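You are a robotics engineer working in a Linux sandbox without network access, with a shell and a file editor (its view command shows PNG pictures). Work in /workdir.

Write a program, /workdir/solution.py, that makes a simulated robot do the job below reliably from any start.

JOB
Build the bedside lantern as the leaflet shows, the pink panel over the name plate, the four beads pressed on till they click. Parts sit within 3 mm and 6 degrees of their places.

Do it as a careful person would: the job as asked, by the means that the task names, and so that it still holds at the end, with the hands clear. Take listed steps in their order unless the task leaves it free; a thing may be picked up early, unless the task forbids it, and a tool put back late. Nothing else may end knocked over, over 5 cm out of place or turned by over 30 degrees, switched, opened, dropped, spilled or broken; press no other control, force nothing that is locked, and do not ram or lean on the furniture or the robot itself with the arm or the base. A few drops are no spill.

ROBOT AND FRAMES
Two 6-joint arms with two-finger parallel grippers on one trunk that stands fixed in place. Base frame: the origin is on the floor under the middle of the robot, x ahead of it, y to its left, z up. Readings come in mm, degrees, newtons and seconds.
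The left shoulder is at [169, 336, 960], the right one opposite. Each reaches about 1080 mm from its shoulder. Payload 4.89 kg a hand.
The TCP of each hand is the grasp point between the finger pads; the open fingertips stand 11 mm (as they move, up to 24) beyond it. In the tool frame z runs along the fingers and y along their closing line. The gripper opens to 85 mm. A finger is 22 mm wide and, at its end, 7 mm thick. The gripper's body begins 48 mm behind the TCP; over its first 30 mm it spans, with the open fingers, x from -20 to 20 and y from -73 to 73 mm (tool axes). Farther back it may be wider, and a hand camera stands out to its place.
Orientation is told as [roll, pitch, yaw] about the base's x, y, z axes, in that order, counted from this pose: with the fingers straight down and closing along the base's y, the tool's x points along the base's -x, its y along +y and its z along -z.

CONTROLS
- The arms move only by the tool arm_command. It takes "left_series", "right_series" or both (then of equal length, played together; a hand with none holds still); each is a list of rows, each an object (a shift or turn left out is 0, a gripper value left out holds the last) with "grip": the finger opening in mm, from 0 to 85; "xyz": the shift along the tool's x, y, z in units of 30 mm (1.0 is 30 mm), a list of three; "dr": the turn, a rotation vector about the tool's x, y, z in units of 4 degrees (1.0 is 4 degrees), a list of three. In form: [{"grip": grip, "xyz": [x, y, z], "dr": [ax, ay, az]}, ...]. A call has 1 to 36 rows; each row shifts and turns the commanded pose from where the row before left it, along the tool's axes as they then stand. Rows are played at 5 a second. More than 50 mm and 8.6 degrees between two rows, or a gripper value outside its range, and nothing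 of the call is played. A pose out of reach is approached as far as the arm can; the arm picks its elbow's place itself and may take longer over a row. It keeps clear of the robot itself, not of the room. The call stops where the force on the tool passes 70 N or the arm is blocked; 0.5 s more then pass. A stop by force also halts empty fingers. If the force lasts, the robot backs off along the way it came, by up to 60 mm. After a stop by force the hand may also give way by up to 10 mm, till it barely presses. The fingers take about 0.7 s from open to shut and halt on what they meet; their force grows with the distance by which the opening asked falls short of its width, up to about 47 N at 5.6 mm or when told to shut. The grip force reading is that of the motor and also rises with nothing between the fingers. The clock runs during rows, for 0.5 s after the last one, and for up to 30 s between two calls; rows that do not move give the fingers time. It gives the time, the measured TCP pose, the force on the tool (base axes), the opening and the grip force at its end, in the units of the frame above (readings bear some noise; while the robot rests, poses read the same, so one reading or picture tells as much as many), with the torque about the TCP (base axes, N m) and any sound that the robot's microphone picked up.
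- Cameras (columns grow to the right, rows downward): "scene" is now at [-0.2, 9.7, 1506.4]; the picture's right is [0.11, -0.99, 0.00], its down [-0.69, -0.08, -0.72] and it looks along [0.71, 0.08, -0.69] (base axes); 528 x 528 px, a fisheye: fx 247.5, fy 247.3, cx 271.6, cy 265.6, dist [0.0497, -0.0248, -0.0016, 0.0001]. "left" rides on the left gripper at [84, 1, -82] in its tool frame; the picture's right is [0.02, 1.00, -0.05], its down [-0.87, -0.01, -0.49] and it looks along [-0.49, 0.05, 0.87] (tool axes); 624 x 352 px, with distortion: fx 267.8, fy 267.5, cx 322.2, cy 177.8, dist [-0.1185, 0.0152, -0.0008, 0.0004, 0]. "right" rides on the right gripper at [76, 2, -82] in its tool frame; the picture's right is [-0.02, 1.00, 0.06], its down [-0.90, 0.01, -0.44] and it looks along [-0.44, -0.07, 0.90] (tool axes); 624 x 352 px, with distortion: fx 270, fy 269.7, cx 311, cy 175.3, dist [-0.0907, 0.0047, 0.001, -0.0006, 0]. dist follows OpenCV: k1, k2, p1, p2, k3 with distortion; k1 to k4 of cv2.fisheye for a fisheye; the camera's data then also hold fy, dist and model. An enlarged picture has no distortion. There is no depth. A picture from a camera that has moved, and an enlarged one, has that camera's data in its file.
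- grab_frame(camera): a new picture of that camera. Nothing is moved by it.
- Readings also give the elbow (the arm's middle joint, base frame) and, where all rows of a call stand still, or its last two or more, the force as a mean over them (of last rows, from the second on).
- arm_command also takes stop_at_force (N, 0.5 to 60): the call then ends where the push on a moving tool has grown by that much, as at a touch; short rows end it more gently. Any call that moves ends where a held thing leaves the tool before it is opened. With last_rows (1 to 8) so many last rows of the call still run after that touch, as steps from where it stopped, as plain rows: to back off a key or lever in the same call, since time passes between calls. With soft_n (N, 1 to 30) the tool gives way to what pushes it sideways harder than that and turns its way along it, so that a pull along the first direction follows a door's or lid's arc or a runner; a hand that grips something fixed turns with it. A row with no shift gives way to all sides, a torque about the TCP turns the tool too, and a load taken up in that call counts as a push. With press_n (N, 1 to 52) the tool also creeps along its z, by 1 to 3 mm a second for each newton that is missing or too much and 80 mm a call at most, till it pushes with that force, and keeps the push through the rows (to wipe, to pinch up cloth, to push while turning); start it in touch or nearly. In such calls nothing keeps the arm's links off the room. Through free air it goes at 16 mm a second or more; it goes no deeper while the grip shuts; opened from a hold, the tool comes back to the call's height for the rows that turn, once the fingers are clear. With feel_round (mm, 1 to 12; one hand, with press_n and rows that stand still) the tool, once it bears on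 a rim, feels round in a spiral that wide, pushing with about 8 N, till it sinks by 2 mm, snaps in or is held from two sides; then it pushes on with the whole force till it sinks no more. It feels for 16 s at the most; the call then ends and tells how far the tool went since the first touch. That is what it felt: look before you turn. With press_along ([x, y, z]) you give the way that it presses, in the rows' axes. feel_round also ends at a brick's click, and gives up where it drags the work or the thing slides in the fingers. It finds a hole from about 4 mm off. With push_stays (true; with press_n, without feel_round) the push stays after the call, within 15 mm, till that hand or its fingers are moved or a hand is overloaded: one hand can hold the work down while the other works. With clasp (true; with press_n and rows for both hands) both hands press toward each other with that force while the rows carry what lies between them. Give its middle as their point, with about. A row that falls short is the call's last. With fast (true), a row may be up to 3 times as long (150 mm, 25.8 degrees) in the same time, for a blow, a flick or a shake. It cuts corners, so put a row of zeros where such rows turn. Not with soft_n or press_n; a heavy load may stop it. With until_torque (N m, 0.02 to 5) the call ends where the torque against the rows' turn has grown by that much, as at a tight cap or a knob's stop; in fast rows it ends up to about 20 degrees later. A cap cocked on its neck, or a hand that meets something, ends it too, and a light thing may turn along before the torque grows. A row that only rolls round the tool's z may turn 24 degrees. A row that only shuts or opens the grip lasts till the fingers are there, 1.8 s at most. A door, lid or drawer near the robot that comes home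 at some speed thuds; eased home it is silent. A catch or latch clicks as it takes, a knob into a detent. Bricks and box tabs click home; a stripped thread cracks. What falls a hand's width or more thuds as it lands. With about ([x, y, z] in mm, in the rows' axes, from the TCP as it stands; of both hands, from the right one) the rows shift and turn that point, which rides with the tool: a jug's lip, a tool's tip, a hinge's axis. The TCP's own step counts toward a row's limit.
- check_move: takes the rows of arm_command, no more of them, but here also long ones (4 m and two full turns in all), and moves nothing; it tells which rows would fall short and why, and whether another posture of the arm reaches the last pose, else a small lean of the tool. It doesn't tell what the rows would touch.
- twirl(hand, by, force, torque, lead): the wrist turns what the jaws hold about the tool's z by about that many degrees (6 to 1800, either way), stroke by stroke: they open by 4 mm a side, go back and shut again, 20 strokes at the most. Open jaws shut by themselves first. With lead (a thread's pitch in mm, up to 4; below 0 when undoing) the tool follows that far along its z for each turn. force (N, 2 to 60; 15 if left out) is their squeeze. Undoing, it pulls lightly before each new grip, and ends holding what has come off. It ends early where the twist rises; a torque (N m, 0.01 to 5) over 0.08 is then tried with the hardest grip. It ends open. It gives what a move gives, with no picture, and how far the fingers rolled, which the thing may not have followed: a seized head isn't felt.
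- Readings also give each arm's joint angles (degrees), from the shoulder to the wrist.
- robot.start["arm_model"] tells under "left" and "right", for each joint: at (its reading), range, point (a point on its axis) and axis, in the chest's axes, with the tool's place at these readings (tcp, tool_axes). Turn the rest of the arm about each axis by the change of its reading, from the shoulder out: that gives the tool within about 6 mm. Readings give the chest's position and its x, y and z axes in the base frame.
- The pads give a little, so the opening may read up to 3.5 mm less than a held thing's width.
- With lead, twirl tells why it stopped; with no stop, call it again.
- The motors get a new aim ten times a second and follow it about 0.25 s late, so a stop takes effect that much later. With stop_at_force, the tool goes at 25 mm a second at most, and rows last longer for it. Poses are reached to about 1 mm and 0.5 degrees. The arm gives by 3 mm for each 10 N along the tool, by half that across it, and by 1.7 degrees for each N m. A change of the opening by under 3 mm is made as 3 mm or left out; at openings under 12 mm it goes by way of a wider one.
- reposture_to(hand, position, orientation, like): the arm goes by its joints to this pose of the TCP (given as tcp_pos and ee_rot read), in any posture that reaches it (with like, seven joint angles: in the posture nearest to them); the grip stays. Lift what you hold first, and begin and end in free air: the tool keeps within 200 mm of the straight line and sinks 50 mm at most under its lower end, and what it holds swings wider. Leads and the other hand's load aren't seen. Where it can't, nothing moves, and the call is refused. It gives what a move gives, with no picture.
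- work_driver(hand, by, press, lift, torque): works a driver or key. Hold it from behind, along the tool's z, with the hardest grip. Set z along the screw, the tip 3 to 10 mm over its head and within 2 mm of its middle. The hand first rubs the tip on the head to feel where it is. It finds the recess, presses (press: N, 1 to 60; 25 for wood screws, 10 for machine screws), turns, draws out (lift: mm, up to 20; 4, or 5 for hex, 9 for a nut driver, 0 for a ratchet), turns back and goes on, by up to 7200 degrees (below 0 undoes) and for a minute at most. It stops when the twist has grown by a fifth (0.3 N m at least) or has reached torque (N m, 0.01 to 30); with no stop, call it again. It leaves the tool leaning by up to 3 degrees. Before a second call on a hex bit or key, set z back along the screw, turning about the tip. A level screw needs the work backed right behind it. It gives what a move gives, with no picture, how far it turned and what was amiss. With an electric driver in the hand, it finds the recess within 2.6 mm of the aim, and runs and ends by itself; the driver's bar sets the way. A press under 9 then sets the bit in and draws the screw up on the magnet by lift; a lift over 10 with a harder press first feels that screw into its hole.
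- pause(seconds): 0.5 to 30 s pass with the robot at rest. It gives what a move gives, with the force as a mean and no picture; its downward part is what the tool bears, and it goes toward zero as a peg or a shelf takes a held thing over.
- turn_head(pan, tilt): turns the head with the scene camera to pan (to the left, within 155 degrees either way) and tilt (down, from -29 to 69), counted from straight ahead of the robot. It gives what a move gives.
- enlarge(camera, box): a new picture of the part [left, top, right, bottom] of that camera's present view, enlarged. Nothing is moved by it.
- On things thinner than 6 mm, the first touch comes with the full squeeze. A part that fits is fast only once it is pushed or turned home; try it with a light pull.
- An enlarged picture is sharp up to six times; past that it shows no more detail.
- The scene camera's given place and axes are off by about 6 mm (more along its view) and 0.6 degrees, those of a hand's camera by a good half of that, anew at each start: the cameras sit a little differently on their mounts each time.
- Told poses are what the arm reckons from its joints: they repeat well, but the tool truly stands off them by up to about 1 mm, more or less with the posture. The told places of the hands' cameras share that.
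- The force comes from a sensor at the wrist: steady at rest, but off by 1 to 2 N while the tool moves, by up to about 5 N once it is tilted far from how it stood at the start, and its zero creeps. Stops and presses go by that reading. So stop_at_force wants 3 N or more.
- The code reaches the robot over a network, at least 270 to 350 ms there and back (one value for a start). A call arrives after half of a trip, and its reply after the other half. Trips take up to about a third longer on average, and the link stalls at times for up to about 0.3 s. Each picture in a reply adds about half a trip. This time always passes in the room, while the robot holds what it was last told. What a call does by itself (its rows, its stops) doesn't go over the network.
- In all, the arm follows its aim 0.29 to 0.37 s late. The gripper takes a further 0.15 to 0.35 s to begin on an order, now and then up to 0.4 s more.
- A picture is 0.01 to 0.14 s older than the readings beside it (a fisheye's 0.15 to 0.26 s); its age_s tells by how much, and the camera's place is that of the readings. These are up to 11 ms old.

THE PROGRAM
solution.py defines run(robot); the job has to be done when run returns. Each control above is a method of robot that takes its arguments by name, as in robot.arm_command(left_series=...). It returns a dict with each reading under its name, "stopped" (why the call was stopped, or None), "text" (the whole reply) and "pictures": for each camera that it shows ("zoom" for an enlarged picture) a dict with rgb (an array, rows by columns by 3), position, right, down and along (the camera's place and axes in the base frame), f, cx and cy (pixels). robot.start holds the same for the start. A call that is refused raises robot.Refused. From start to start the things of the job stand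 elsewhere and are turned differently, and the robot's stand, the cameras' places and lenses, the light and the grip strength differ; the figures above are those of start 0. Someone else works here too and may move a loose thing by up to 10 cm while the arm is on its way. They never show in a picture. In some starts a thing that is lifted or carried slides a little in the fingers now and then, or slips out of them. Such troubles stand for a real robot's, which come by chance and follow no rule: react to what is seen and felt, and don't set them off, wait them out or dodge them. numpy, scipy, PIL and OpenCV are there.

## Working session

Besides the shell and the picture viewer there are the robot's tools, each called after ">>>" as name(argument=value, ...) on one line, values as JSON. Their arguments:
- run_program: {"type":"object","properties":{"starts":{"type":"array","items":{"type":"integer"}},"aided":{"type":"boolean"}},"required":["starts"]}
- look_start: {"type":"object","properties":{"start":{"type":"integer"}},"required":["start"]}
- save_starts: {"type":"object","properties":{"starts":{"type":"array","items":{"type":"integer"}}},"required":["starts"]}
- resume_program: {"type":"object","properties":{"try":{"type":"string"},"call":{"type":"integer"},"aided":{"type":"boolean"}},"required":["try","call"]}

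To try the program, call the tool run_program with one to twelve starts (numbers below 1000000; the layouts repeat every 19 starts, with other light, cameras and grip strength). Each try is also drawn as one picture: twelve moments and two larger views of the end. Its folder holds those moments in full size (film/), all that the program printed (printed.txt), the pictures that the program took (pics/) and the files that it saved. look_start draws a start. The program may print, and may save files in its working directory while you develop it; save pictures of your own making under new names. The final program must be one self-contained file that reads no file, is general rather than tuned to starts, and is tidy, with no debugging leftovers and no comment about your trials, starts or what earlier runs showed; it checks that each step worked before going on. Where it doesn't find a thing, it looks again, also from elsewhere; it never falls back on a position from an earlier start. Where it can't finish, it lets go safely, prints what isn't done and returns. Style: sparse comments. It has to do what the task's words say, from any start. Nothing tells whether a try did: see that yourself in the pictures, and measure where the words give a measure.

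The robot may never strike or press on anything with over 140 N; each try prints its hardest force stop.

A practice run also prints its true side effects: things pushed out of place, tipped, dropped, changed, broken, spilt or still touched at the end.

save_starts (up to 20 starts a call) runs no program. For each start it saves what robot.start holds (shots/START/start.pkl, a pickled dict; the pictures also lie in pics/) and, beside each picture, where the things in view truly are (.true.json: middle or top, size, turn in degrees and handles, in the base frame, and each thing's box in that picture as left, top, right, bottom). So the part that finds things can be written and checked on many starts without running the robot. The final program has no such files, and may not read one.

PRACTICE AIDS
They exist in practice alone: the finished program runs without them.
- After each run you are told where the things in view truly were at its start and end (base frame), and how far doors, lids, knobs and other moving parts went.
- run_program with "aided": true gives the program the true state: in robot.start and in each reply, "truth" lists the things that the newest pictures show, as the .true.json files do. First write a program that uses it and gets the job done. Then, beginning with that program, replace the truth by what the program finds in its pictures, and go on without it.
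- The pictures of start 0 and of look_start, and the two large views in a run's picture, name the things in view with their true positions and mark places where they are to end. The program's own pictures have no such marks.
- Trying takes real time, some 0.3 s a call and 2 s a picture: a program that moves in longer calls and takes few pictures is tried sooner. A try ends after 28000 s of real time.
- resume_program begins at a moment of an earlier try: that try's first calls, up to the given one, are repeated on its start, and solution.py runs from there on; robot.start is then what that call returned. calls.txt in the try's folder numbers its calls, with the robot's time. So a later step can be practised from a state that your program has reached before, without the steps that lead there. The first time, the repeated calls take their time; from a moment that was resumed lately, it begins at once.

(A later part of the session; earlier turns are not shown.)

```bash
cd /workdir && cat src/a_geom.py src/e_robot.py
```

```text
"""Builds the bedside lantern as its leaflet shows.

Poses are 4x4 matrices in the robot's base frame (mm, degrees). A part's origin is the middle of
its foot. A hand's frame has its origin at the TCP, z toward the wrist and the camera on the -x side.
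"""
import collections
import contextlib
import functools
import itertools

import cv2
import numpy as np
from numpy.linalg import inv, norm
from scipy.linalg import block_diag
from scipy.ndimage import gaussian_filter1d
from scipy.spatial import ConvexHull, KDTree
from scipy.spatial.transform import Rotation

TOOL_AXES = np.array([-1, 1, -1])

# The kit's measures at its nominal size; the actual size is measured on the base.
BASE_HALF, BASE_TOP, RING, PITCH = 66.0, 28.0, 5.9, 48.0
TENON, POST_TOP, PIN_TIP = 18.0, 133.0, 150.8
PANEL_HALF, PANEL_TOP = 42.7, 112.8
ROOF_HALF, ROOF_PLATE, PLINTH_TOP, ROOF_TOP = 69.0, 6.0, 14.0, 32.0
CANDLE_BODY, CANDLE_TOP, BEAD_TOP = 45.0, 65.8, 18.4
TRAY_FLOOR, RIM, RACK = 4.0, 11.0, 25.0
CORNERS = ((1, 1), (-1, 1), (-1, -1), (1, -1))
PANELS = ("blue", "green", "yellow", "pink")
PARTS = ("candle", "post", *PANELS, "roof", "bead")

# height, width between the jaws, height of the fingertips in the grip, length of the way into its place,
# leeway in the felt end of that way, turn that leaves it the same, tilt it may stand at, step of the search
Kind = collections.namedtuple("Kind", "height width tips entry leeway symmetry wobble grid")
KINDS = {
    "base": Kind(BASE_TOP, 0, 0, 0, 0, 90, 0, 6),
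    "candle": Kind(CANDLE_TOP, 44, 12, RING, 4, 7.5, 0, 2),
    "post": Kind(PIN_TIP, 18, 92, TENON, 7, 90, 1, 2.5),
    "roof": Kind(ROOF_TOP, 24, PLINTH_TOP + 1.5, PIN_TIP - POST_TOP, 4, 90, 0.3, 6),
    "bead": Kind(BEAD_TOP, 17.5, 3, PIN_TIP - POST_TOP - ROOF_PLATE, 4, 7.5, 0, 2.5),
    **dict.fromkeys(PANELS, Kind(PANEL_TOP, 3, 74, POST_TOP - TENON, 12, 180, 2.5, 4)),
}

# How far a fitted part may sit off its place: x, y, z, roll, pitch, yaw.
PLAY = {"candle": (0.7, 0.7, 0, 0, 0, 0), "post": (0, 0, 0, 1, 1, 1), "roof": (1.5, 1.5, 0, 0, 0, 1.5),
        "bead": (1.5, 1.5, 0, 0, 0, 0), **dict.fromkeys(PANELS, (0, 0.7, 0, 0.7, 0, 0))}

# The leaflet's page: its dark figures (middle, half size, squareness), the cells of the panel
# steps, and where a cell shows the part's icon and a panel at the front, right, back and left.
SHEET_LEAN = 28.0
FIGURES = (((-152, 221), (45, 28), 1.3), ((-27, 55), (29, 37), 2.5), ((123, 47), (34, 34), 8))
PANEL_CELLS = ((147, 229), (-152, 140), (-52, 140), (48, 140))
ICON, PANEL_SPOTS = (38, 36), ((-7, -5), (12, 2), (5, 11), (-11, 9))

# A usual table's height, only to aim the first looks; the true height is felt.
TABLE_GUESS = 740.0
TABLE_TINT = (1.025, 1.02, 0.955)

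# Least hue, greatest hue and least saturation, with the wood's hue set to 20 degrees.
COLOURS = {
    "wood": (5, 32, 0.24), "brass": (31, 62, 0.52), "red": (-14, 9, 0.42),
    "pink": (-65, 8, 0.14), "yellow": (35, 70, 0.28), "green": (74, 170, 0.1),
    "blue": (174, 240, 0.125),
}

# How far in from the contour a glossy thing's colour may begin, and how far a contour may seem swollen.
SHEEN = {"red": 3.0, "brass": 1.0}
SWELL = 0.2
UNDECIDED = 0.35


# Geometry

def pose(x=0.0, y=0.0, z=0.0, roll=0.0, pitch=0.0, yaw=0.0):
    angles = np.radians([roll, pitch, yaw])
    (cr, cp, cy), (sr, sp, sy) = np.cos(angles), np.sin(angles)
    return np.array([[cy * cp, cy * sp * sr - sy * cr, cy * sp * cr + sy * sr, x],
                     [sy * cp, sy * sp * sr + cy * cr, sy * sp * cr - cy * sr, y],
                     [-sp, cp * sr, cp * cr, z],
                     [0, 0, 0, 1.0]])


def scaling(factor):
    return np.diag([factor, factor, factor, 1.0])


def apply(T, points):
    return np.asarray(points, float) @ T[:3, :3].T + T[:3, 3]


def apply_all(poses, points):
    return points @ poses[:, :3, :3].transpose(0, 2, 1) + poses[:, None, :3, 3]


def raised(T, height):
    return pose(z=height) @ T


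def wrap(angle, period=360.0):
    return (angle + period / 2) % period - period / 2


def heading(vector):
    return float(np.degrees(np.arctan2(vector[1], vector[0])))


def yaw_of(T):
    return heading((T[0, 0] + T[1, 1], T[1, 0] - T[0, 1]))


def tilt_of(T):
    return float(np.degrees(np.arccos(np.clip(T[2, 2], -1, 1))))


def turn_vector(T):
    return Rotation.from_matrix(T[:3, :3]).as_rotvec(degrees=True)


def turning(vector):
    T = np.eye(4)
    T[:3, :3] = Rotation.from_rotvec(vector, degrees=True).as_matrix()
    return T


def gap(A, B):
    return float(norm(A[:3, 3] - B[:3, 3]))


def box(xs, ys, zs):
    return np.array(list(itertools.product(xs, ys, zs)), float)


def slab(half, low, high):
    return box((-half, half), (-half, half), (low, high))


def lathe(*profile):
    a = np.linspace(0, 2 * np.pi, 28, endpoint=False)
    return np.vstack([np.c_[r * np.cos(a), r * np.sin(a), np.full_like(a, z)] for r, z in profile])


class Solid:
    """A convex piece of a model or, given a normal, the flat mouth of a hole in that colour."""

    def __init__(self, points, colour=None, weight=1.0, normal=None, dark=False):
        self.points = np.asarray(points, float)
        self.colour, self.weight, self.dark = colour, weight, dark
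        self.normal = None if normal is None else np.asarray(normal, float)
        self.centre = self.points.mean(0)
        self.radius = norm(self.points - self.centre, axis=1).max()
        if normal is None:
            self.planes = np.unique(ConvexHull(self.points).equations.round(6), axis=0)

    def hides(self, eye, points, margin):
        rays = points - eye
        nearest = np.clip(rays @ (self.centre - eye) / (rays * rays).sum(1), 0, 1)
        hidden = norm(eye + rays * nearest[:, None] - self.centre, axis=1) < self.radius + margin
        if hidden.any():
            start = self.planes[:, :3] @ eye + self.planes[:, 3] - margin
            rate = rays[hidden] @ self.planes[:, :3].T + 1e-9
            cross = -start / rate
            enter = np.where(rate < 0, cross, 0).max(1)
            hidden[hidden] = enter < np.where(rate > 0, cross, 1).min(1)
        return hidden

    def distances(self, points):
        return (points @ self.planes[:, :3].T + self.planes[:, 3]).max(1)

    def cloud(self):
        """Points spread over the surface."""
        step = 5.0 if self.radius < 150 else 15.0
        axes = [np.linspace(low, high, int((high - low) / step) + 2)
                for low, high in zip(self.points.min(0), self.points.max(0))]
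        grid = box(*axes)
        depth = -self.distances(grid)
        return np.vstack([self.points, grid[(depth > -0.01) & (depth < step * 0.7)]])


@functools.lru_cache(None)
def model_of(kind, size):
    def solid(points, *args, **kwargs):
        return Solid(points * size, *args, **kwargs)

    up = (0, 0, 1)
    holes = [np.array([x * PITCH, y * PITCH, 0]) for x, y in CORNERS]
    if kind == "base":
        return [solid(slab(BASE_HALF, 0, BASE_TOP), "wood"),
                solid(lathe((26.6, BASE_TOP), (26.6, BASE_TOP + RING)), "brass", 0.5),
                *(solid(slab(6.2, BASE_TOP, BASE_TOP) + c, "wood", 2, up, True) for c in holes)]
    if kind == "candle":
        return [solid(lathe((1.5, CANDLE_BODY), (4.2, 51.5), (0.7, CANDLE_TOP)), "flame", 2),
                solid(lathe((21, 0), (22, 1), (22, CANDLE_BODY - 1), (21, CANDLE_BODY)), "wax", 0.7)]
    if kind == "post":
        groove = box((8.8,), (-2.6, 2.6), (TENON, POST_TOP))
        faces = [pose(yaw=a) for a in (0, 90, 180, 270)]
        return [solid(lathe((3, POST_TOP), (3, PIN_TIP - 5), (1, PIN_TIP)), "brass", 3),
                solid(slab(8.9, TENON, POST_TOP), "wood"),
                solid(np.vstack([slab(4, 0, 0), slab(5.9, 3, TENON)]), "wood"),
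                *(solid(apply(F, groove), "wood", 0.5, F[:3, 0], True) for F in faces)]
    if kind == "roof":
        return [solid(slab(ROOF_HALF, 0, ROOF_PLATE), "wood"),
                solid(slab(30, ROOF_PLATE, PLINTH_TOP)),
                solid(lathe((12, PLINTH_TOP), (12, 28), (4, ROOF_TOP))),
                *(solid(lathe((3.8, ROOF_PLATE)) + c, "wood", 0.5, up) for c in holes)]
    if kind == "bead":
        return [solid(lathe((8, 0), (9, 1), (9, 12), (8, 15), (5.5, 17.3), (1, BEAD_TOP)), "red")]
    if kind in PANELS:
        return [solid(box((-PANEL_HALF, PANEL_HALF), (-1.5, 1.5), (0, PANEL_TOP)), kind)]
    if kind == "rack":
        return [solid(box((-50, 50), (-14, 14), (-5, RACK - 5)))]
    if kind == "hand":
        return hand_model(0)
    if kind == "leaflet":
        return [Solid(np.vstack([box((-210, 210), (0, 195), (0,)), box((-210, 210), (95, 135), (268,))]))]
    racks = ((67, 103),) if kind == "post tray" else ((45, 68), (92, 115))
    return [*(solid(box((-115, 115), (131 * side, 135 * side), (0, RIM))) for side in (1, -1)),
            *(solid(box((111 * side, 115 * side), (-135, 135), (0, RIM))) for side in (1, -1)),
            *(solid(box((-106, 106), rack, (0, RACK))) for rack in racks)]


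def corners(model, T):
    return apply(T, np.vstack([solid.points for solid in model]))


def lowest(model, T):
    return corners(model, T)[:, 2].min()


def tip_length(opening):
    """How far the fingertips stand beyond the TCP."""
    return np.sqrt(57.15 ** 2 - (opening / 2 - 5.5) ** 2) - 33.7


@functools.lru_cache(None)
def hand_model(opening):
    """The fingers with their links, the gripper's body, the camera and the wrist."""
    y, z = opening / 2, -tip_length(opening)
    finger = [box((-11, 11), (y, y + 7.4), (z, z + 37.5)),
              box((-8, 8), (y + 7, y + 14), (z + 7, z + 45)),
              np.vstack([box((-19.5, 19.5), (y + 1.5, y + 14), (z + 39,)),
                         box((-19.5, 19.5), (y + 31,), (z + 50,)),
                         box((-19.5, 19.5), (7, 54 + y * 0.45), (82,))])]
    rest = [box((-20, 20), (-40, 40), (48, 78)), box((-100, -40), (-16, 16), (68, 120)),
            box((20, 58), (-20, 20), (65, 110)), lathe((42, 78), (42, 190)), lathe((62, 190), (62, 300))]
    return [Solid(p * (1, side, 1)) for p in finger for side in (1, -1)] + [Solid(p) for p in rest]


# The robot

class Setback(Exception):
    """An attempt went wrong and may be made again."""


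class Slipped(Setback):
    """The held part has left the fingers."""


class Stuck(Setback):
    """Another attempt is unlikely to go better."""


class Camera:
    def __init__(self, robot, name):
        self.robot, self.name, self.lens = robot, name, robot.start["pictures"][name]
        self.correction, self.gains, self.hue_shift = np.eye(4), np.ones(3), 0.0

    def frame(self, told, points, blockers=()):
        """An enlarged picture that just holds the points."""
        lens, local = self.lens, apply(inv(told @ self.correction), points)
        slopes = local[:, :2] / np.maximum(local[:, 2:], 5.0)
        radius = norm(slopes, axis=1, keepdims=True) + 1e-9
        bent = np.arctan(radius) if lens.get("model") == "fisheye" else np.minimum(radius, 1.6)
        bent = bent * (1 + lens["dist"][0] * bent ** 2 + lens["dist"][1] * bent ** 4)
        extent = np.array(lens["rgb"].shape[1::-1])
        pixels = np.clip((lens["cx"], lens["cy"]) + lens["f"] * slopes * bent / radius, 0, extent)
        half = extent / 2 * np.clip((np.ptp(pixels, axis=0) / extent).max(), 0.18, 1)
        middle = np.clip((pixels.min(0) + pixels.max(0)) / 2, half, extent - half)
        corners = np.round([*(middle - half), *(middle + half)]).astype(int).tolist()
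        return View(self.robot.enlarge(camera=self.name, box=corners)["pictures"]["zoom"], self, blockers)

    def balance(self, view):
        """Takes out the colour cast by the picture's near-grey parts and its wood."""
        pixels, gains = view.picture["rgb"][::4, ::4].reshape(-1, 3) + 1.0, np.ones(3)
        for tolerance in (0.35, 0.2, 0.15):
            even = pixels / gains
            grey = pixels[(np.ptp(even, axis=1) < tolerance * even.max(1)) & (abs(pixels.max(1) - 155) < 90)]
            if len(grey):
                gains = np.median(grey / grey.mean(1, keepdims=True), 0)
        self.gains = gains / TABLE_TINT
        view.refresh()
        hue, saturation, value = view.hsv.reshape(-1, 3).T
        wood = hue[(hue < 34) & (saturation > 0.3) & (saturation < 0.6) & (value > 0.15)]
        self.hue_shift = float(np.median(wood)) - 20 if len(wood) else 0.0


class Head:
    def __init__(self, robot):
        self.robot, self.camera = robot, Camera(robot, "scene")
        self.told = camera_pose(self.camera.lens)

    def turn(self, pan, tilt):
        self.robot.turn_head(pan=pan, tilt=tilt)
        self.told = camera_pose(self.robot.grab_frame(camera="scene")["pictures"]["scene"])

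    def look(self, points):
        return self.camera.frame(self.told, points)


class Arm:
    REACH, ROLL = 808.0, 170.0

    def __init__(self, robot, name):
        self.robot, self.name, self.camera = robot, name, Camera(robot, name)
        self.side = 1 if name == "left" else -1
        self.root = np.array([60.0, 420.0 * self.side, 960.0])
        self.home = pose(400, 560 * self.side, 1110, yaw=30 * self.side)
        self.least_opening, self.clicks, self.stays = None, 0, False
        self.read(robot.start)
        self.mount = inv(self.pose) @ camera_pose(self.camera.lens)

    def read(self, reply):
        self.pose = pose(*reply[self.name + "_tcp_pos"], *reply[self.name + "_ee_rot"])
        self.opening, self.force = reply[self.name + "_opening"], np.array(reply[self.name + "_ft_force"])

    def look(self, points):
        return self.camera.frame(self.pose @ self.mount, points, [(hand_model(self.opening)[:6], self.pose)])

    def posture(self, hand):
        """The arm's stretch, the heading of its plane and its wrist's roll for a pose of the hand."""
        wrist = apply(hand, (0, 0, 242)) - self.root
        radius = np.sqrt(max(wrist[:2] @ wrist[:2] - 134 ** 2, 1))
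        azimuth = heading(wrist) + self.side * heading((radius, 134))
        x, y, z = (pose(yaw=-azimuth) @ hand)[:3, :3].T
        out = np.array([z[2], 0, -z[0]]) / np.hypot(z[0], z[2])
        return norm((radius, 0, wrist[2]) - 100 * out), azimuth, heading((out @ x, -out @ y))

    def links(self, hand):
        """Points along the wrist and the forearm, seen from above."""
        chain = np.array([(0, 0, 0), (-100, 0, 0), (-100, 127, 0), (-200, 127, 0), (-300, 127, 0)])
        return apply(pose(*apply(hand, (0, 0, 242)), yaw=self.posture(hand)[1]), chain * (1, self.side, 1))[:, :2]

    def reaches(self, *hands):
        return all(200 < stretch < self.REACH and abs(roll) < self.ROLL
                   for stretch, _, roll in map(self.posture, hands))

    def nearest(self, hand):
        """A pose to look from, drawn in and turned as far as the arm needs."""
        for _ in range(6):
            stretch, azimuth, roll = self.posture(hand)
            pull = apply(pose(yaw=azimuth), (np.clip(stretch, 210, self.REACH - 2) - stretch, 0, 0))
            hand = pose(*pull) @ hand @ pose(yaw=np.clip(roll, 2 - self.ROLL, self.ROLL - 2) - roll)
        return hand

    def coordinates(self, hand):
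        _, azimuth, roll = self.posture(hand)
        yaw = azimuth + roll + wrap(yaw_of(hand) - azimuth - roll)
        return np.r_[hand[:3, 3], turn_vector(hand @ pose(yaw=-yaw)), yaw]

    def line(self, start, end, step):
        """Poses along a straight line, turning the way that the wrist's range allows."""
        first = self.coordinates(start)
        change = self.coordinates(end) - first
        count = int(max(norm(change[:3]) / step, norm(change[3:]) / 8.2)) + 1
        return [pose(*q[:3]) @ turning(q[3:6]) @ pose(yaw=q[6])
                for q in first + change * np.arange(1, count + 1)[:, None] / count]

    def attainable(self, goal, point=(0, 0, 0)):
        """The pose that whole steps of the drive (1 mm, half a degree) lead to, with a point of the hand kept true."""
        T = turning(np.round(2 * turn_vector(goal @ inv(self.pose))) / 2) @ self.pose
        T[:3, 3] = self.pose[:3, 3]
        return pose(*np.round(apply(goal, point) - apply(T, point))) @ T

    def play(self, rows, **options):
        """Plays rows; tells whether they ran to their end."""
        for first in range(0, len(rows), 36):
            reply = self.robot.arm_command(**{self.name + "_series": rows[first:first + 36]}, **options)
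            self.read(reply)
            self.clicks += any(sound in str(reply.get("heard")) for sound in ("snap", "click"))
            if self.least_opening is not None:
                if self.opening < self.least_opening or "left the tool" in str(reply["stopped"]):
                    self.least_opening = None
                    raise Slipped("it slipped out of the fingers")
            if reply["stopped"]:
                return False
        return True

    def follow(self, poses, grip=None, **options):
        rows = []
        for before, after in zip([self.pose, *poses], [*poses, poses[-1]]):
            change = inv(before) @ after
            rows.append({"xyz": (TOOL_AXES * change[:3, 3] / 30).tolist(),
                         "dr": (TOOL_AXES * turn_vector(change) / 4).tolist()})
        if grip is not None:
            rows[0]["grip"] = float(grip)
        return self.play(rows, **options)

    def move(self, *goals, step=45.0, grip=None):
        poses, goals = [], [*goals[:-1], self.attainable(goals[-1])]
        for start, goal in zip([self.pose, *goals], goals):
            poses += self.line(start, goal, step) + [goal]
        if not self.follow(poses, grip):
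            raise Setback("the arm was stopped on its way")

    def settle(self, goal, point=(0, 0, 0)):
        """Goes to a nearby pose as exactly as the drive can."""
        for _ in range(3):
            aim = self.attainable(goal, point)
            if abs(apply(goal, point) - apply(self.pose, point)).max() < 0.7 and np.allclose(aim[:3, :3], self.pose[:3, :3], atol=0.01):
                break
            self.move(aim, step=15)

    def feel(self, shift, force, step=5.0):
        """Moves by a shift until the push has grown by the force; tells whether it did."""
        return not self.follow(self.line(self.pose, pose(*np.round(shift)) @ self.pose, step), stop_at_force=force)

    def sink(self, height, force, step=5.0):
        return self.feel((0, 0, height - self.pose[2, 3]), force, step)

    def feel_round(self):
        self.play([{}, {}], press_n=9, feel_round=4, press_along=(-TOOL_AXES * self.pose[2, :3]).tolist())

    def grip(self, opening):
        self.least_opening = None
        self.play([{"grip": float(opening)}, {}])
```

```bash
cd /workdir && cat src/d_world.py src/c_find.py; cat dev/z_dev.py dev/y_drop.py
```

```text
class World:
    """What is known of the table: the lantern so far, the loose parts, the trays and the leaflet."""

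    def __init__(self, base):
        self.base, self.level = base, base.pose[2, 3]
        self.fitted, self.loose, self.fixtures = [], [], []
        self.held, self.dropped, self.artwork = None, {}, {}

    @property
    def size(self):
        return self.base.size

    @property
    def things(self):
        return [self.base, *self.fitted, *self.loose, *self.fixtures]

    def known(self, *kinds):
        return [thing for thing in self.loose if thing.kind in kinds and thing.sure]

    def left_over(self, kind):
        used = sum(thing.kind == kind for thing in [*self.fitted, self.held] if thing)
        return (4 if kind in ("post", "bead") else 1) - used

    def missing(self, kinds=PARTS):
        return [kind for kind in kinds if len(self.known(kind)) < self.left_over(kind)]

    def track(self, view, reach):
        """Updates the loose things in view; one that isn't there any more stays as an obstacle only."""
        for thing in self.loose:
            if view.shows(view.project(thing.middle)):
                before = thing.pose
                visible, support = thing.refit([view], [t for t in self.things if t.sure], reach)
                if visible > 0.55:
                    thing.sure = support > 0.4
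                if visible < 0.5 or support < 0.5:
                    thing.pose = before

    def discover(self, view):
        """Looks for missing parts that stand upright."""
        candidates = []
        for kind in self.missing():
            height = 7 if kind == "post" else 6 if kind in PANELS else TRAY_FLOOR
            candidates += guesses(view, kind, self.size, standing(kind), self.level + height * self.size, 10)
        candidates = [thing for score, thing in sorted(candidates, key=lambda entry: -entry[0]) if score > 0.25]
        for least in (0.85, 0.76, 0.67):
            for thing in candidates + self.behind_panels(view):
                others = [other for other in self.things if other.sure]
                if not self.missing([thing.kind]) or self.taken(thing, others):
                    continue
                visible, support = thing.refit([view], others)
                quality = (support + thing.contrast(view, others)) / 2 - 0.12 * (thing.kind in PANELS)
                if visible > 0.3 and quality > least and not self.taken(thing, others):
                    trace("  found", thing.kind, thing.pose[:3, 3], "visible %.2f support %.2f quality %.2f" % (visible, support, quality))
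                    thing.doubtful = thing.kind in self.dropped
                    self.add(thing)

    def behind_panels(self, view):
        """Guesses for panels that stand half hidden in the other rack."""
        things = [Thing(kind, self.size, pose(*panel.pose[:3, 3], yaw=yaw_of(panel.pose)) @ pose(y=way * self.size))
                  for kind in self.missing(PANELS) for panel in self.known(*PANELS) for way in (-47, 47)]
        return [thing for thing in things if thing.contrast(view, self.known(*PANELS)) > 0.2]

    def discover_fallen(self, views, kind):
        """Looks for a part that lies anyhow; gives the best match, if any."""
        others, matches = [other for other in self.things if other.sure], [(0.5, None)]
        for T in tumbled(views, kind, self.size, [other.body for other in others], self.level):
            thing = Thing(kind, self.size, T)
            thing.fallen = True
            visible, support = thing.refit(views, others, 6, 6, 10)
            quality = 0.7 * support + 0.3 * np.median([thing.contrast(view, others) for view in views])
            if visible > 0.3 and lowest(*thing.body) > self.level - 5 and not self.taken(thing, others):
                matches.append((quality, thing))
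        quality, thing = max(matches, key=lambda match: match[0])
        trace("  fallen", kind, np.sort([match[0] for match in matches])[::-1][:5], thing and (thing.middle, thing.pose[:3, 2]), check=thing)
        if thing:
            if kind == "bead" and tilt_of(thing.pose) < 15:
                thing.pose, thing.fallen = pose(*thing.middle) @ pose(z=-BEAD_TOP * self.size / 2), False
            if kind in self.artwork:
                seen = sum(thing.artwork(view) for view in views)
                trace("  artwork", seen @ self.artwork[kind], seen[::-1] @ self.artwork[kind])
                if (seen[::-1] - seen) @ self.artwork[kind] > 0:
                    thing.pose = thing.pose @ thing.rim(0) @ pose(pitch=180)
            thing.doubtful, self.dropped[kind] = True, thing.middle
            self.add(thing)
        return thing

    def add(self, thing):
        self.loose.append(thing)
        same = [other for other in self.loose if other.kind == thing.kind]
        if len(same) > self.left_over(thing.kind):
            self.loose.remove(min(same, key=lambda other: (other.sure, gap(other.pose, thing.pose))))

    @staticmethod
    def taken(thing, others):
        return any(norm(thing.middle - other.middle) < (60 if {thing.kind, other.kind} == {"roof", "base"} else 12)
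                   for other in others if other.kind in KINDS)

    def add_trays(self):
        """Infers each tray from the parts that stand in its racks."""
        for name, racked, places, others, room in (
                ("post tray", ["post"], box((-78, -26, 26, 78), (85,), (0,)), ["candle", "bead"], (104, 100)),
                ("panel tray", PANELS, box((-52.5, 52.5), (56.5, 103.5), (0,)), ["roof"], (20, 20))):
            racked, others = self.known(*racked), self.known(*others)
            if len(racked) < 2 or not others:
                continue
            places, feet = places * self.size, np.array([(*thing.pose[:2, 3], self.level) for thing in racked])

            def misfit(T):
                offsets = norm(apply(T, places) - feet[:, None], axis=2).min(1)
                outside = abs(apply(inv(T), [t.middle for t in others])[:, :2] / self.size + (0, 45)) - room
                return np.minimum(offsets, 15).sum() + np.clip(outside, 0, 15).sum()

            best = min((pose(*a, yaw=heading(b - a) - heading(d - c)) @ pose(*-c)
                        for a, b in itertools.combinations(feet, 2)
                        for c, d in itertools.permutations(places, 2)), key=misfit)
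            self.fixtures = [thing for thing in self.fixtures if thing.kind != name] + [Thing(name, self.size, best)]
            for thing, foot in zip(racked, feet):
                if thing.kind == "post" and norm(apply(best, places) - foot, axis=1).min() < 8:
                    thing.pose = pose(*thing.pose[:3, 3], yaw=yaw_of(best))

    def cloud(self, but=None):
        return np.vstack([thing.cloud for thing in self.things if thing is not but])

    def floor(self, point):
        """The height of the table, or of a tray's floor, under a point."""
        in_tray = any((abs(apply(inv(tray.pose), point)[:2]) < np.multiply((115, 135), self.size)).all()
                      for tray in self.fixtures if "tray" in tray.kind)
        return self.level + in_tray * TRAY_FLOOR * self.size

    def inset(self, points):
        """How far points lie inside the part of the table that the things on it span."""
        edges = ConvexHull(np.vstack([thing.points for thing in self.things])[:, :2]).equations
        return -(points[..., :2] @ edges[:, :2].T + edges[:, 2]).max(-1)

    def sight_lantern(self, view, reach=3.0):
        """Fits the base and the play of the parts on it; tells whether they are there."""
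        parts, start = [self.base, *self.fitted], raised(self.base.pose, self.level - self.base.pose[2, 3])
        spread = np.concatenate([(2, 2, 0.4, 0, 0, 1.5), *(PLAY[part.kind] for part in self.fitted)])

        def placer(index):
            if index == 0:
                return lambda x: start @ pose(*x[:6])
            return lambda x: start @ pose(*x[:6]) @ parts[index].slot @ pose(*x[6 * index:6 * index + 6])

        others = [thing for thing in [*self.things, self.held] if thing]
        items = [(view, part.model, placer(i), part.blockers(others)) for i, part in enumerate(parts)]
        x, outlines = fit(items, spread, reach)
        poses = [item[2](x) for item in items]
        shares = [outline.weights.sum() for outline in outlines]
        support = np.dot(shares, [o.support(T) for o, T in zip(outlines, poses)]) / (sum(shares) + 1)
        trace("  lantern %.2f" % support, x[:6], " ".join(p.kind[:2] + "%.1f/%.2f" % judge([o], T) for p, o, T in zip(parts, outlines, poses) if o.visible > 0.1))
        if support < 0.4 or sum(shares) < 25:
            return sum(shares) < 25
        for part, T, outline in zip(parts, poses, outlines):
            part.pose = T
            if outline.visible > 0.15:
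                part.seated = outline.support(T) > (0.12 if part.seated else 0.4)
        return True

    def find_lantern(self, view):
        top = next((part for part in self.fitted if part.kind == "roof"), self.base)
        for _, found in guesses(view, top.kind, self.size, standing("base"), top.pose[2, 3], 6):
            if gap(found.pose, top.pose) < 160:
                found.refit([view], [], 6)
                turn = wrap(yaw_of(found.pose) - yaw_of(top.pose), 90)
                change = pose(*found.pose[:3, 3], yaw=turn) @ pose(*-top.pose[:3, 3])
                self.shift_lantern(change)
                if self.sight_lantern(view):
                    return True
                self.shift_lantern(inv(change))
        return False

    def shift_lantern(self, change):
        for part in [self.base, *self.fitted]:
            part.pose = change @ part.pose

    def mouth(self, slot):
        """A slot's pose as the tops of the posts round it now stand."""
        T = self.base.pose @ slot
        top = (0, 0, (POST_TOP + 6) * self.size)
        posts = [part for part in self.fitted
                 if part.kind == "post" and norm((part.slot - slot)[:2, 3]) < 1.5 * PITCH * self.size]
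        if not posts:
            return T
        meant = apply(inv(slot), [apply(post.slot, top) for post in posts])[:, :2] @ (1, 1j)
        actual = apply(inv(T), [apply(post.pose, top) for post in posts])[:, :2] @ (1, 1j)
        turn = np.angle(actual @ meant.conj(), deg=True) if len(posts) > 1 else 0.0
        return T @ pose(actual.mean().real, actual.mean().imag, yaw=turn)


def clearance(bodies, cloud):
    least = 40.0
    for model, T in bodies:
        local = apply(inv(T), cloud)
        for solid in model:
            near = local[abs(local - solid.centre).max(1) < solid.radius + 40]
            if solid.normal is None and len(near):
                least = min(least, solid.distances(near).min())
    return least


# Finding things

class Thing:
    """A part or a fixture. Its slot is its place on the base, once it has been put there."""

    def __init__(self, kind, size, T, slot=None):
        self.kind, self.size, self.pose, self.slot = kind, size, T, slot
        self.model = model_of(kind, size)
        self.sure = True
        self.doubtful = self.fallen = self.seated = self.fast = False

    @property
    def body(self):
        return self.model, self.pose

    @property
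    def points(self):
        return corners(*self.body)

    @property
    def cloud(self):
        return apply(self.pose, np.vstack([solid.cloud for solid in self.model if solid.normal is None]))

    @property
    def middle(self):
        return apply(self.pose, (0, 0, KINDS[self.kind].height * self.size / 2))

    def around(self, margin):
        return (self.points[:, None] + slab(margin, 0, 0)).reshape(-1, 3)

    def blockers(self, others):
        """What may hide it: the other things, and a rack round its foot."""
        bodies = [other.body for other in others if other is not self]
        if self.slot is None and not self.fallen and self.kind in ("post", *PANELS):
            bodies.append((model_of("rack", self.size), self.pose))
        return bodies

    def refit(self, views, others, reach=5.0, depth=0.0, tumble=3.0):
        """Fits the pose of a loose thing; gives how much of it is in view and how well that agrees."""
        wobble = tumble if self.fallen else KINDS[self.kind].wobble
        turns = (wobble, wobble if self.fallen or self.kind not in PANELS else 0.2,
                 0 if self.kind in ("bead", "candle") else 6)
        start, blockers = self.pose, self.blockers(others)
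        middle = pose(z=KINDS[self.kind].height * self.size / 2)

        def place(x):
            return pose(*x[:3]) @ start @ middle @ pose(0, 0, 0, *x[3:]) @ inv(middle)

        x, outlines = fit([(view, self.model, place, blockers) for view in views],
                          (reach, reach, depth, *turns), reach)
        self.pose = place(x)
        return judge(outlines, self.pose)

    def rim(self, quarter):
        """The middle of a panel's edge in its own frame, with z pointing outward; quarter 0 is its top."""
        half = (PANEL_TOP / 2, PANEL_HALF)[quarter % 2] * self.size
        return pose(z=PANEL_TOP * self.size / 2, pitch=90 * quarter) @ pose(z=half)

    def artwork(self, view):
        """The middle of a panel's picture on the face in view, without the shading."""
        face = np.sign(apply(inv(self.pose), view.eye)[1])
        grid = box(np.linspace(-36, 36, 48) * face, (1.5 * face,), np.linspace(22, PANEL_TOP - 22, 48))
        shade = np.log(sample(view.rgb, view.project(apply(self.pose, grid * self.size))).mean(1) + 10)
        fine, coarse = (cv2.GaussianBlur(shade.reshape(48, 48), (0, 0), blur) for blur in (1, 6))
        return np.clip(fine - coarse, -0.2, 0.2).ravel()

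    def contrast(self, view, others=()):
        outline = Outline(view, *self.body, self.blockers(others))
        depth = max(0.6 * KINDS[self.kind].grid, 2.2 * view.pixel_size(self.middle))
        return outline.scores(self.pose[None], depth)[0] * min(1, 0.6 + outline.visible)


def judge(outlines, T):
    shares = np.array([outline.visible for outline in outlines])
    return shares.max(), shares @ [outline.support(T) for outline in outlines] / max(shares.sum(), 1e-6)


def guesses(view, kind, size, rests, level, most):
    """The likeliest (score, thing) pairs for a kind of part that rests on a level in one of some poses."""
    model, found = model_of(kind, size), []
    step = KINDS[kind].grid
    pixels = np.argwhere(view.mask(model[0].colour) > 0.5)[:, ::-1]
    for height, group in itertools.groupby(rests, lambda rest: round(apply(rest, model[0].centre)[2])):
        spots = view.on_level(pixels, level + height)[:, :2]
        spots = spots[(spots[:, 0] > 250) & (spots[:, 0] < 1150) & (abs(spots[:, 1]) < 900)]
        cells = np.unique(np.round(spots / step) @ (1, 1j)) * step
        tiles = np.round(cells / (0.25 * (view.eye[2] - level)))
        for tile, rest in itertools.product(np.unique(tiles), group):
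            own = cells[tiles == tile]
            poses = np.repeat(raised(rest, level)[None], len(own), 0)
            poses[:, :2, 3] += np.c_[own.real, own.imag] - apply(rest, model[0].centre)[:2]
            typical = Thing(kind, size, poses.mean(0))
            outline = Outline(view, *typical.body, typical.blockers(()), spacing=10)
            if outline.visible > 0.25:
                scores = outline.scores(poses, 0.8 * step)
                found += [(scores[i], poses[i]) for i in np.argsort(-scores)[:12 * most] if scores[i] > 0.25]
    peaks = []
    for score, T in sorted(found, key=lambda entry: -entry[0]):
        if len(peaks) < 3 * most and all(gap(T, thing.pose) > 10 for thing in peaks):
            peaks.append(Thing(kind, size, T))
    return sorted(((thing.contrast(view), thing) for thing in peaks), key=lambda entry: -entry[0])[:most]


def standing(kind):
    return [pose(yaw=yaw) for yaw in np.arange(0, KINDS[kind].symmetry, 22.5 if kind == "post" else 7.5)]


def unexplained(view, colour, bodies):
    """A colour's mask, left undecided where known bodies hide it or show that colour themselves."""
    mask = view.mask(colour) - UNDECIDED
    for model, T in [*view.blockers, *bodies]:
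        for solid in model:
            area = np.zeros(mask.shape, np.uint8)
            hull = cv2.convexHull(np.clip(view.project(apply(T, solid.points)), -9999, 9999).astype(np.int32))
            area = cv2.dilate(cv2.fillConvexPoly(area, hull, 1), np.ones((5, 5))) > 0
            mask[area] = 0 if solid.colour == colour else np.maximum(mask[area], 0)
    return mask


def tumbled(views, kind, size, bodies, level):
    """Likely poses of a part that lies anyhow: those in which its colours fill it in all the views."""
    model, random = model_of(kind, size), np.random.default_rng(0)
    solids = [solid for solid in model[:2] if solid.colour]
    masks = [[unexplained(view, solid.colour, bodies) for view in views] for solid in solids]
    marks = [0.1 * solid.centre + 0.9 * random.permutation(solid.cloud)[:40 // len(solids)] - model[0].centre
             for solid in solids]

    def filling(index, points):
        return np.mean([sample(mask, view.project(points)) for mask, view in zip(masks[index], views)], 0)

    seeds = np.vstack([view.on_level(random.permutation(np.argwhere(mask > 0.3))[:1500, ::-1], level + height)
                       for view, mask in zip(views, masks[0]) for height in range(2, 190, 4)])
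    seeds = seeds[(seeds[:, 0] > 250) & (seeds[:, 0] < 1200) & (abs(seeds[:, 1]) < 900)]
    if not len(seeds):
        return []
    fill = filling(0, seeds)
    seeds = seeds[fill > fill.max() - 0.25]
    seeds = seeds[np.unique(np.round(seeds / (1.5 * model[0].radius)), axis=0, return_index=True)[1]]
    rests = [pose(), pose(yaw=45), pose(yaw=90), pose(roll=180)]
    rests += [pose(pitch=tilt, yaw=yaw) @ pose(yaw=90 * (kind in PANELS))
              for tilt, step in ((90, 24), (40, 45)) for yaw in range(0, 360, step)]
    poses = np.repeat(rests, 10, 0)
    poses[:, :3, 3] = random.choice(seeds, len(poses))
    for heat in np.geomspace(0.3, 0.01, 30):
        jolts = random.normal(0, heat, (len(poses), 16, 6)) * (np.arange(16) > 0)[:, None]
        trials, jolts = np.repeat(poses, 16, 0), jolts.reshape(-1, 6)
        trials[:, :3, 3] += jolts[:, :3] * model[0].radius
        if kind not in ("bead", "candle"):
            trials[:, :3, :3] = Rotation.from_rotvec(jolts[:, 3:]).as_matrix() @ trials[:, :3, :3]
        points = [apply_all(trials, mark) for mark in marks]
        sunk = np.maximum(level - points[-1][..., 2].min(1), 0)
        scores = (np.mean([filling(i, p).mean(1) for i, p in enumerate(points)], 0) - sunk / 50).reshape(-1, 16)
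        poses, scores = trials[np.arange(len(poses)) * 16 + scores.argmax(1)], scores.max(1)
    best = np.arange(len(rests)) * 10 + scores.reshape(-1, 10).argmax(1)
    return [poses[i] @ pose(*-model[0].centre) for i in best if scores[i] > max(0.1, scores.max() - 0.2)]


def find_leaflet(view, level):
    """Gives how well its three dark figures match, the leaflet's pose and the map from its page to space."""
    lean, shade = pose(roll=90 - SHEET_LEAN), np.log(view.rgb.mean(2) + 10)
    middles = np.array([(*middle, 0) for middle, _, _ in FIGURES], float)
    standing_at, rim = apply(lean, middles), lathe((1, 0))[::2]

    def match(pages):
        contrasts = []
        for middle, (_, half, power) in zip(middles, FIGURES):
            edge = rim / norm(rim, power, axis=1, keepdims=True) * (*half, 0)
            light, dark = (sample(shade, view.project(apply_all(pages, points + middle)))
                           for points in (edge + 5 * rim, np.vstack([edge - 4 * rim, edge[::2] / 3])))
            contrasts.append((light.mean(1) - dark.mean(1)) * (dark.min(1) > 1))
        return (np.mean(contrasts, 0) + np.min(contrasts, 0)) / 2

    def centred(page, middle, half):
        window = box(*[np.linspace(-1.25, 1.25, 31)] * 2, (0,)) * (*half, 0)
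        for _ in range(6):
            wood = view.colour_at("wood", apply(page, window + middle)) + 1e-6
            middle = middle + wood @ window / wood.sum()
        return middle

    spots = view.on_level(np.argwhere(view.mask("wood") > 0.5)[:, ::-1], level + standing_at[0, 2])[:, :2]
    spots = np.unique(np.round(np.vstack([spots, (0, 0)]) / 10), axis=0) * 10
    trials = np.array([pose(*spot, level, yaw=yaw) for yaw in range(-135, -44, 3) for spot in spots])
    trials = trials @ pose(*-standing_at[0, :2])
    T = trials[match(trials @ lean).argmax()]
    for _ in range(3):
        page = T @ lean
        found = apply(page, [centred(page, middle, half) for middle, (_, half, _) in zip(middles, FIGURES)])
        page[:3, [0, 1, 3]] = np.linalg.solve(middles + (0, 0, 1), found).T
        actual = view.on_level(view.project(found), level + standing_at[:, 2:])
        meant, seen = (points[:, :2] @ (1, 1j) for points in (standing_at, actual))
        turn = np.angle(seen @ (meant - meant.mean()).conj(), deg=True)
        T = pose(*actual.mean(0), yaw=turn) @ pose(*-standing_at.mean(0))
    return match(page[None])[0], T, page


def read_leaflet(view, page):
    """The (colour, side) of each of the four panel steps, or None if they can't be made out."""
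    def shares(colour, spots):
        patch = box(np.linspace(-5, 5, 7), np.linspace(-8, 8, 7), (0,))
        values = np.array([[view.colour_at(colour, apply(page, patch + (*np.add(cell, spot), 0))).mean()
                            for spot in spots] for cell in PANEL_CELLS])
        return values / (values.max() + 0.05)

    marks = {colour: shares(colour, PANEL_SPOTS) + shares(colour, [ICON]) for colour in PANELS}
    readings = [tuple(zip(colours, sides)) for colours in itertools.permutations(PANELS)
                for sides in itertools.permutations(range(4))]
    ranked = sorted((sum(marks[colour][step, side] for step, (colour, side) in enumerate(reading)), reading)
                    for reading in readings if ("pink", 0) in reading)
    trace("leaflet", ranked[-1], ranked[-2][0])
    return ranked[-1][1] if ranked[-1][0] - ranked[-2][0] > 0.3 else None


import pickle, time, traceback
np.set_printoptions(precision=2, suppress=True, linewidth=200, legacy='1.25')
LOG = []; STATE = dict(clock=0, truth=[]); SUMMARY = []
class Rec:
    def __init__(s, r): s.r = r; s.start = r.start; s.Refused = r.Refused; LOG.append(dict(call='start', args={}, out=_slim(r.start)))
    def __getattr__(s, n):
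        def f(**k):
            o = getattr(s.r, n)(**k)
            LOG.append(dict(call=n, args=k, out=_slim(o)))
            if 'clock' in o: STATE['clock'] = o['clock']
            if o.get('pictures'): STATE['truth'] = o.get('truth', [])
            if n == 'arm_command':
                extra = [l[:150] for l in o['text'].split('\n') if l.strip() and 'by as much as was asked' not in l and 'stops so far' not in l and not l.startswith(('left', 'right', 'clock', 'chest', 'head'))]
                if extra: trace('    says', extra)
            return o
        return f
def _slim(o): return {a: (b if a != 'pictures' else {c: {x: y for x, y in p.items() if x != 'rgb'} for c, p in b.items()}) for a, b in o.items()}
def trace(*a, check=None):
    if check is not None:
        c = [t for t in STATE['truth'] if 'size' in t and (t['name'].split()[0] if t['name'].endswith('panel') else t['name'].split()[-1]) == check.kind]
        if c:
            m = check.middle + (0, 0, 2.85 * check.size * (check.kind == 'base'))
            t = min(c, key=lambda t: norm(t['centre'] - m)); a += ('| err', m - t['centre'], 'tilt', t['tilt'])
    if str(a[0]).isupper(): SUMMARY.append('%d %s' % (len(LOG) - 1, ' '.join(map(str, a))[:110]))
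    print(len(LOG) - 1, '%.0fs' % STATE['clock'], *a)
_run = run
def run(robot):
    try: _run(Rec(robot))
    except Exception as e: print(traceback.format_exc()); SUMMARY.append('CRASH %r' % e)
    finally:
        pickle.dump(LOG, open('log.pkl', 'wb')); print('\n' * 2500); print('; '.join(SUMMARY)[:600], 'cpu %.0f' % time.process_time())
import sys
_frame = Camera.frame
def frame(self, *a, **k):
    v = _frame(self, *a, **k); v.log = LOG[-1]; b = STATE.get('b'); w = b and b.world
    v.log['cam'] = (self.correction.copy(), self.gains.copy(), self.hue_shift); v.log['ov'] = []
    if w:
        d = lambda t: t and dict(kind=t.kind, size=t.size, pose=t.pose.copy(), slot=t.slot, sure=t.sure, fallen=t.fallen)
        v.log['world'] = dict(base=d(w.base), held=d(w.held), level=w.level, in_hand=getattr(b, 'in_hand', None), **{n: [d(t) for t in getattr(w, n)] for n in ('fitted', 'loose', 'fixtures')})
    return v
Camera.frame = frame
_init = Builder.__init__
def init(self, r): _init(self, r); STATE['b'] = self
Builder.__init__ = init
_fit = fit
def fit(items, *a, **k):
    x, O = _fit(items, *a, **k)
    if sys._getframe(2).f_code.co_name != 'discover':
        for o, it in zip(O, items):
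            if len(o.points) and hasattr(o, 'edges') and hasattr(o.view, 'log'):
                T = it[2](x); o.view.log['ov'].append(np.c_[o.view.project(apply(T, o.points)), (abs(o.misses(T)+o.swell) < np.maximum(1.2, .5 / o.grain)) * o.trust].astype(np.float32))
    return x, O
# Practice harness only: the program itself opens the fingers during a carry, to exercise the pick-up code.
_insert = Builder.insert
def insert(self, arm, slot):
    th = self.world.held; done = STATE.setdefault('dropped', [])
    rng = STATE.setdefault('rng', np.random.default_rng(int(abs(self.robot.start['left_tcp_pos'][0]) * 10 + self.world.size * 1e5)))
    if th.kind in DROP and (th.kind, len(self.world.fitted)) not in done:
        done.append((th.kind, len(self.world.fitted)))
        def play(rows, **o):
            k = int(rng.integers(2, min(len(rows), 32))); rows = (rows + [{}] * 4)[:k + 4]; rows[k] = dict(rows[k], grip=float(arm.opening + 14))
            arm.least_opening = None; Arm.play(arm, rows); del arm.play
            raise Slipped('practice drop')
        arm.play = play
    return _insert(self, arm, slot)
Builder.insert = insert
_assemble = Builder.assemble
def assemble(self):
    self.steps = [s for s in self.steps if s[0] not in SKIP]
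    while self.open_steps():
        try: _assemble(self)
        except Setback as e:
            trace('GAVE UP', e); s = self.open_steps()[0]; self.steps = [x for x in self.steps if x[0] != s[0] or any(p.slot is x[1] for p in self.world.fitted)]
            if s[0] in ('post', 'roof'): return
Builder.assemble = assemble
```

```bash
cd /workdir && ls runs | tr '\n' ' '; grep -l SLIPPED runs/*/printed.txt; for f in $(grep -l SLIPPED runs/0{0,1}*/printed.txt | grep -v 012); do echo $f; grep -B6 -A6 'SLIPPED' $f | grep -v '^$' | cut -c1-200 | head -40; done
```

```text
002_start0 003_start1 003_start19 003_start26 003_start5 004_start4 005_start4 006_start20 006_start21 006_start22 006_start23 006_start24 006_start25 006_start27 006_start28 006_start38 006_start45 007_start0 007_start1 007_start6 008_start1 008_start12 008_start13 008_start14 008_start16 008_start6 009_start13 010_start3 010_start7 010_start8 011_start28 011_start3 011_start57 011_start59 011_start62 011_start67 011_start68 011_start7 011_start72 011_start74 011_start75 011_start8 012_start77 012_start80 012_start82 012_start88 runs/011_start67/printed.txt
runs/011_start68/printed.txt
runs/012_start77/printed.txt
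runs/012_start80/printed.txt
runs/012_start82/printed.txt
runs/012_start88/printed.txt
runs/011_start67/printed.txt
203 451s   lantern 0.87 [ 0.35 -0.02  0.18  0.    0.   -0.02] ba0.3/0.99 ca0.7/0.72 po0.3/0.81 po1.0/0.82 po0.3/0.95 bl0.4/1.00
206 455s   lantern 0.81 [-0.32 -0.3   0.03  0.    0.    0.07] ba0.4/0.86 ca0.8/0.93 po0.8/0.85 po0.9/0.59 po0.9/0.65 po0.9/0.88 bl0.4/1.00 gr0.3/1.00
206 455s   placed [-0.   -0.04  0.  ] tilt 0.1 | err [ 0.36  0.22 -0.04] tilt 0
206 455s fetch yellow left cost 1 [472.76 415.45 737.81] yaw 100 lean 2/0
210 466s   seen [472.37 415.49 738.65] [ 2.63 -0.03  0.  ] 1.00 | err [ 1.04 -0.06  1.61] tilt 3
215 485s     says ['heard: thud', 'stopped in row 26 (left hand): the held thing left the tool; the commanded pose is now the measured one']
215 485s SLIPPED yellow [ 686.3  161.1 1027.3]
222 502s   fallen yellow [0.95 0.95 0.94 0.94 0.94] (array([652.8 , 228.53, 754.36]), array([-0.95,  0.3 , -0.06])) | err [-0.2  -0.47  1.36] tilt 93
228 521s   fallen yellow [0.96 0.96 0.96 0.96 0.96] (array([653.22, 228.75, 754.74]), array([ 0.95, -0.3 ,  0.06])) | err [ 0.22 -0.25  1.74] tilt 93
228 521s SETBACK yellow it can't be taken as it lies
228 521s SETBACK yellow it can't be taken as it lies
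228 521s STOPPED Traceback (most recent call last):
  File "solution.py", line 1647, in run
--
153 FEEL ROUND post 24.2; 155 RETRY post 5.3; 215 SLIPPED yellow [ 686.3  161.1 1027.3]; 228 SETBACK yellow it can't be taken as it lies; 228 SETBACK yellow it can't be taken as it lies; 228 STOPPED T
  File "solution.py", line 1647, in run
    stage()
    ~~~~~^^
  F; 229 END ['yellow panel not fitted', 'pink panel not fitted', 'roof not fitted', 'bead not fitted', 'bead not fitte cpu 36
runs/011_start68/printed.txt
205 445s   lantern 0.82 [-0.3   0.05  0.19  0.    0.   -0.03] ba0.4/0.83 ca0.8/0.78 po0.2/0.96 po1.0/0.75 po0.7/0.85
208 450s   lantern 0.77 [0.22 0.13 0.03 0.   0.   0.18] ba0.4/0.85 ca0.8/0.90 po0.7/0.84 po0.9/0.59 po0.9/0.49 po0.9/0.87 bl0.1/1.00 gr0.3/1.00
208 450s   placed [ 0.   -0.01  0.  ] tilt 0.0 | err [ 0.09 -0.08  0.8 ] tilt 0
208 450s fetch yellow left cost 13 [621.18  81.01 756.1 ] yaw -99 lean 3/0
212 458s   seen [621.42  81.69 757.33] [ 2.77 -0.05  0.  ] 0.91 | err [-0.09  1.25  1.55] tilt 3
217 469s     says ['stopped in row 5 (left hand): the held thing left the tool; the commanded pose is now the measured one']
217 469s SLIPPED yellow [ 627.1   81.5 1016.8]
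224 487s   fallen yellow [0.99 0.99 0.99 0.99 0.99] (array([535.68,  97.5 , 750.93]), array([-0.99,  0.15,  0.  ])) | err [ 0.68  0.5  -0.07] tilt 90
230 505s   fallen yellow [0.94 0.94 0.94 0.94 0.94] (array([536.31,  97.35, 751.97]), array([ 0.99, -0.15, -0.01])) | err [1.31 0.35 0.97] tilt 90
230 505s SETBACK yellow it can't be taken as it lies
230 505s SETBACK yellow it can't be taken as it lies
230 505s STOPPED Traceback (most recent call last):
  File "solution.py", line 1647, in run
--
177 RETRY blue -6.2; 217 SLIPPED yellow [ 627.1   81.5 1016.8]; 230 SETBACK yellow it can't be taken as it lies; 230 SETBACK yellow it can't be taken as it lies; 230 STOPPED Traceback (most recent cal
  File "solution.py", line 1647, in run
    stage()
    ~~~~~^^
  F; 231 END ['yellow panel not fitted', 'pink panel not fitted', 'roof not fitted', 'bead not fitted', 'bead not fitte cpu 30
```

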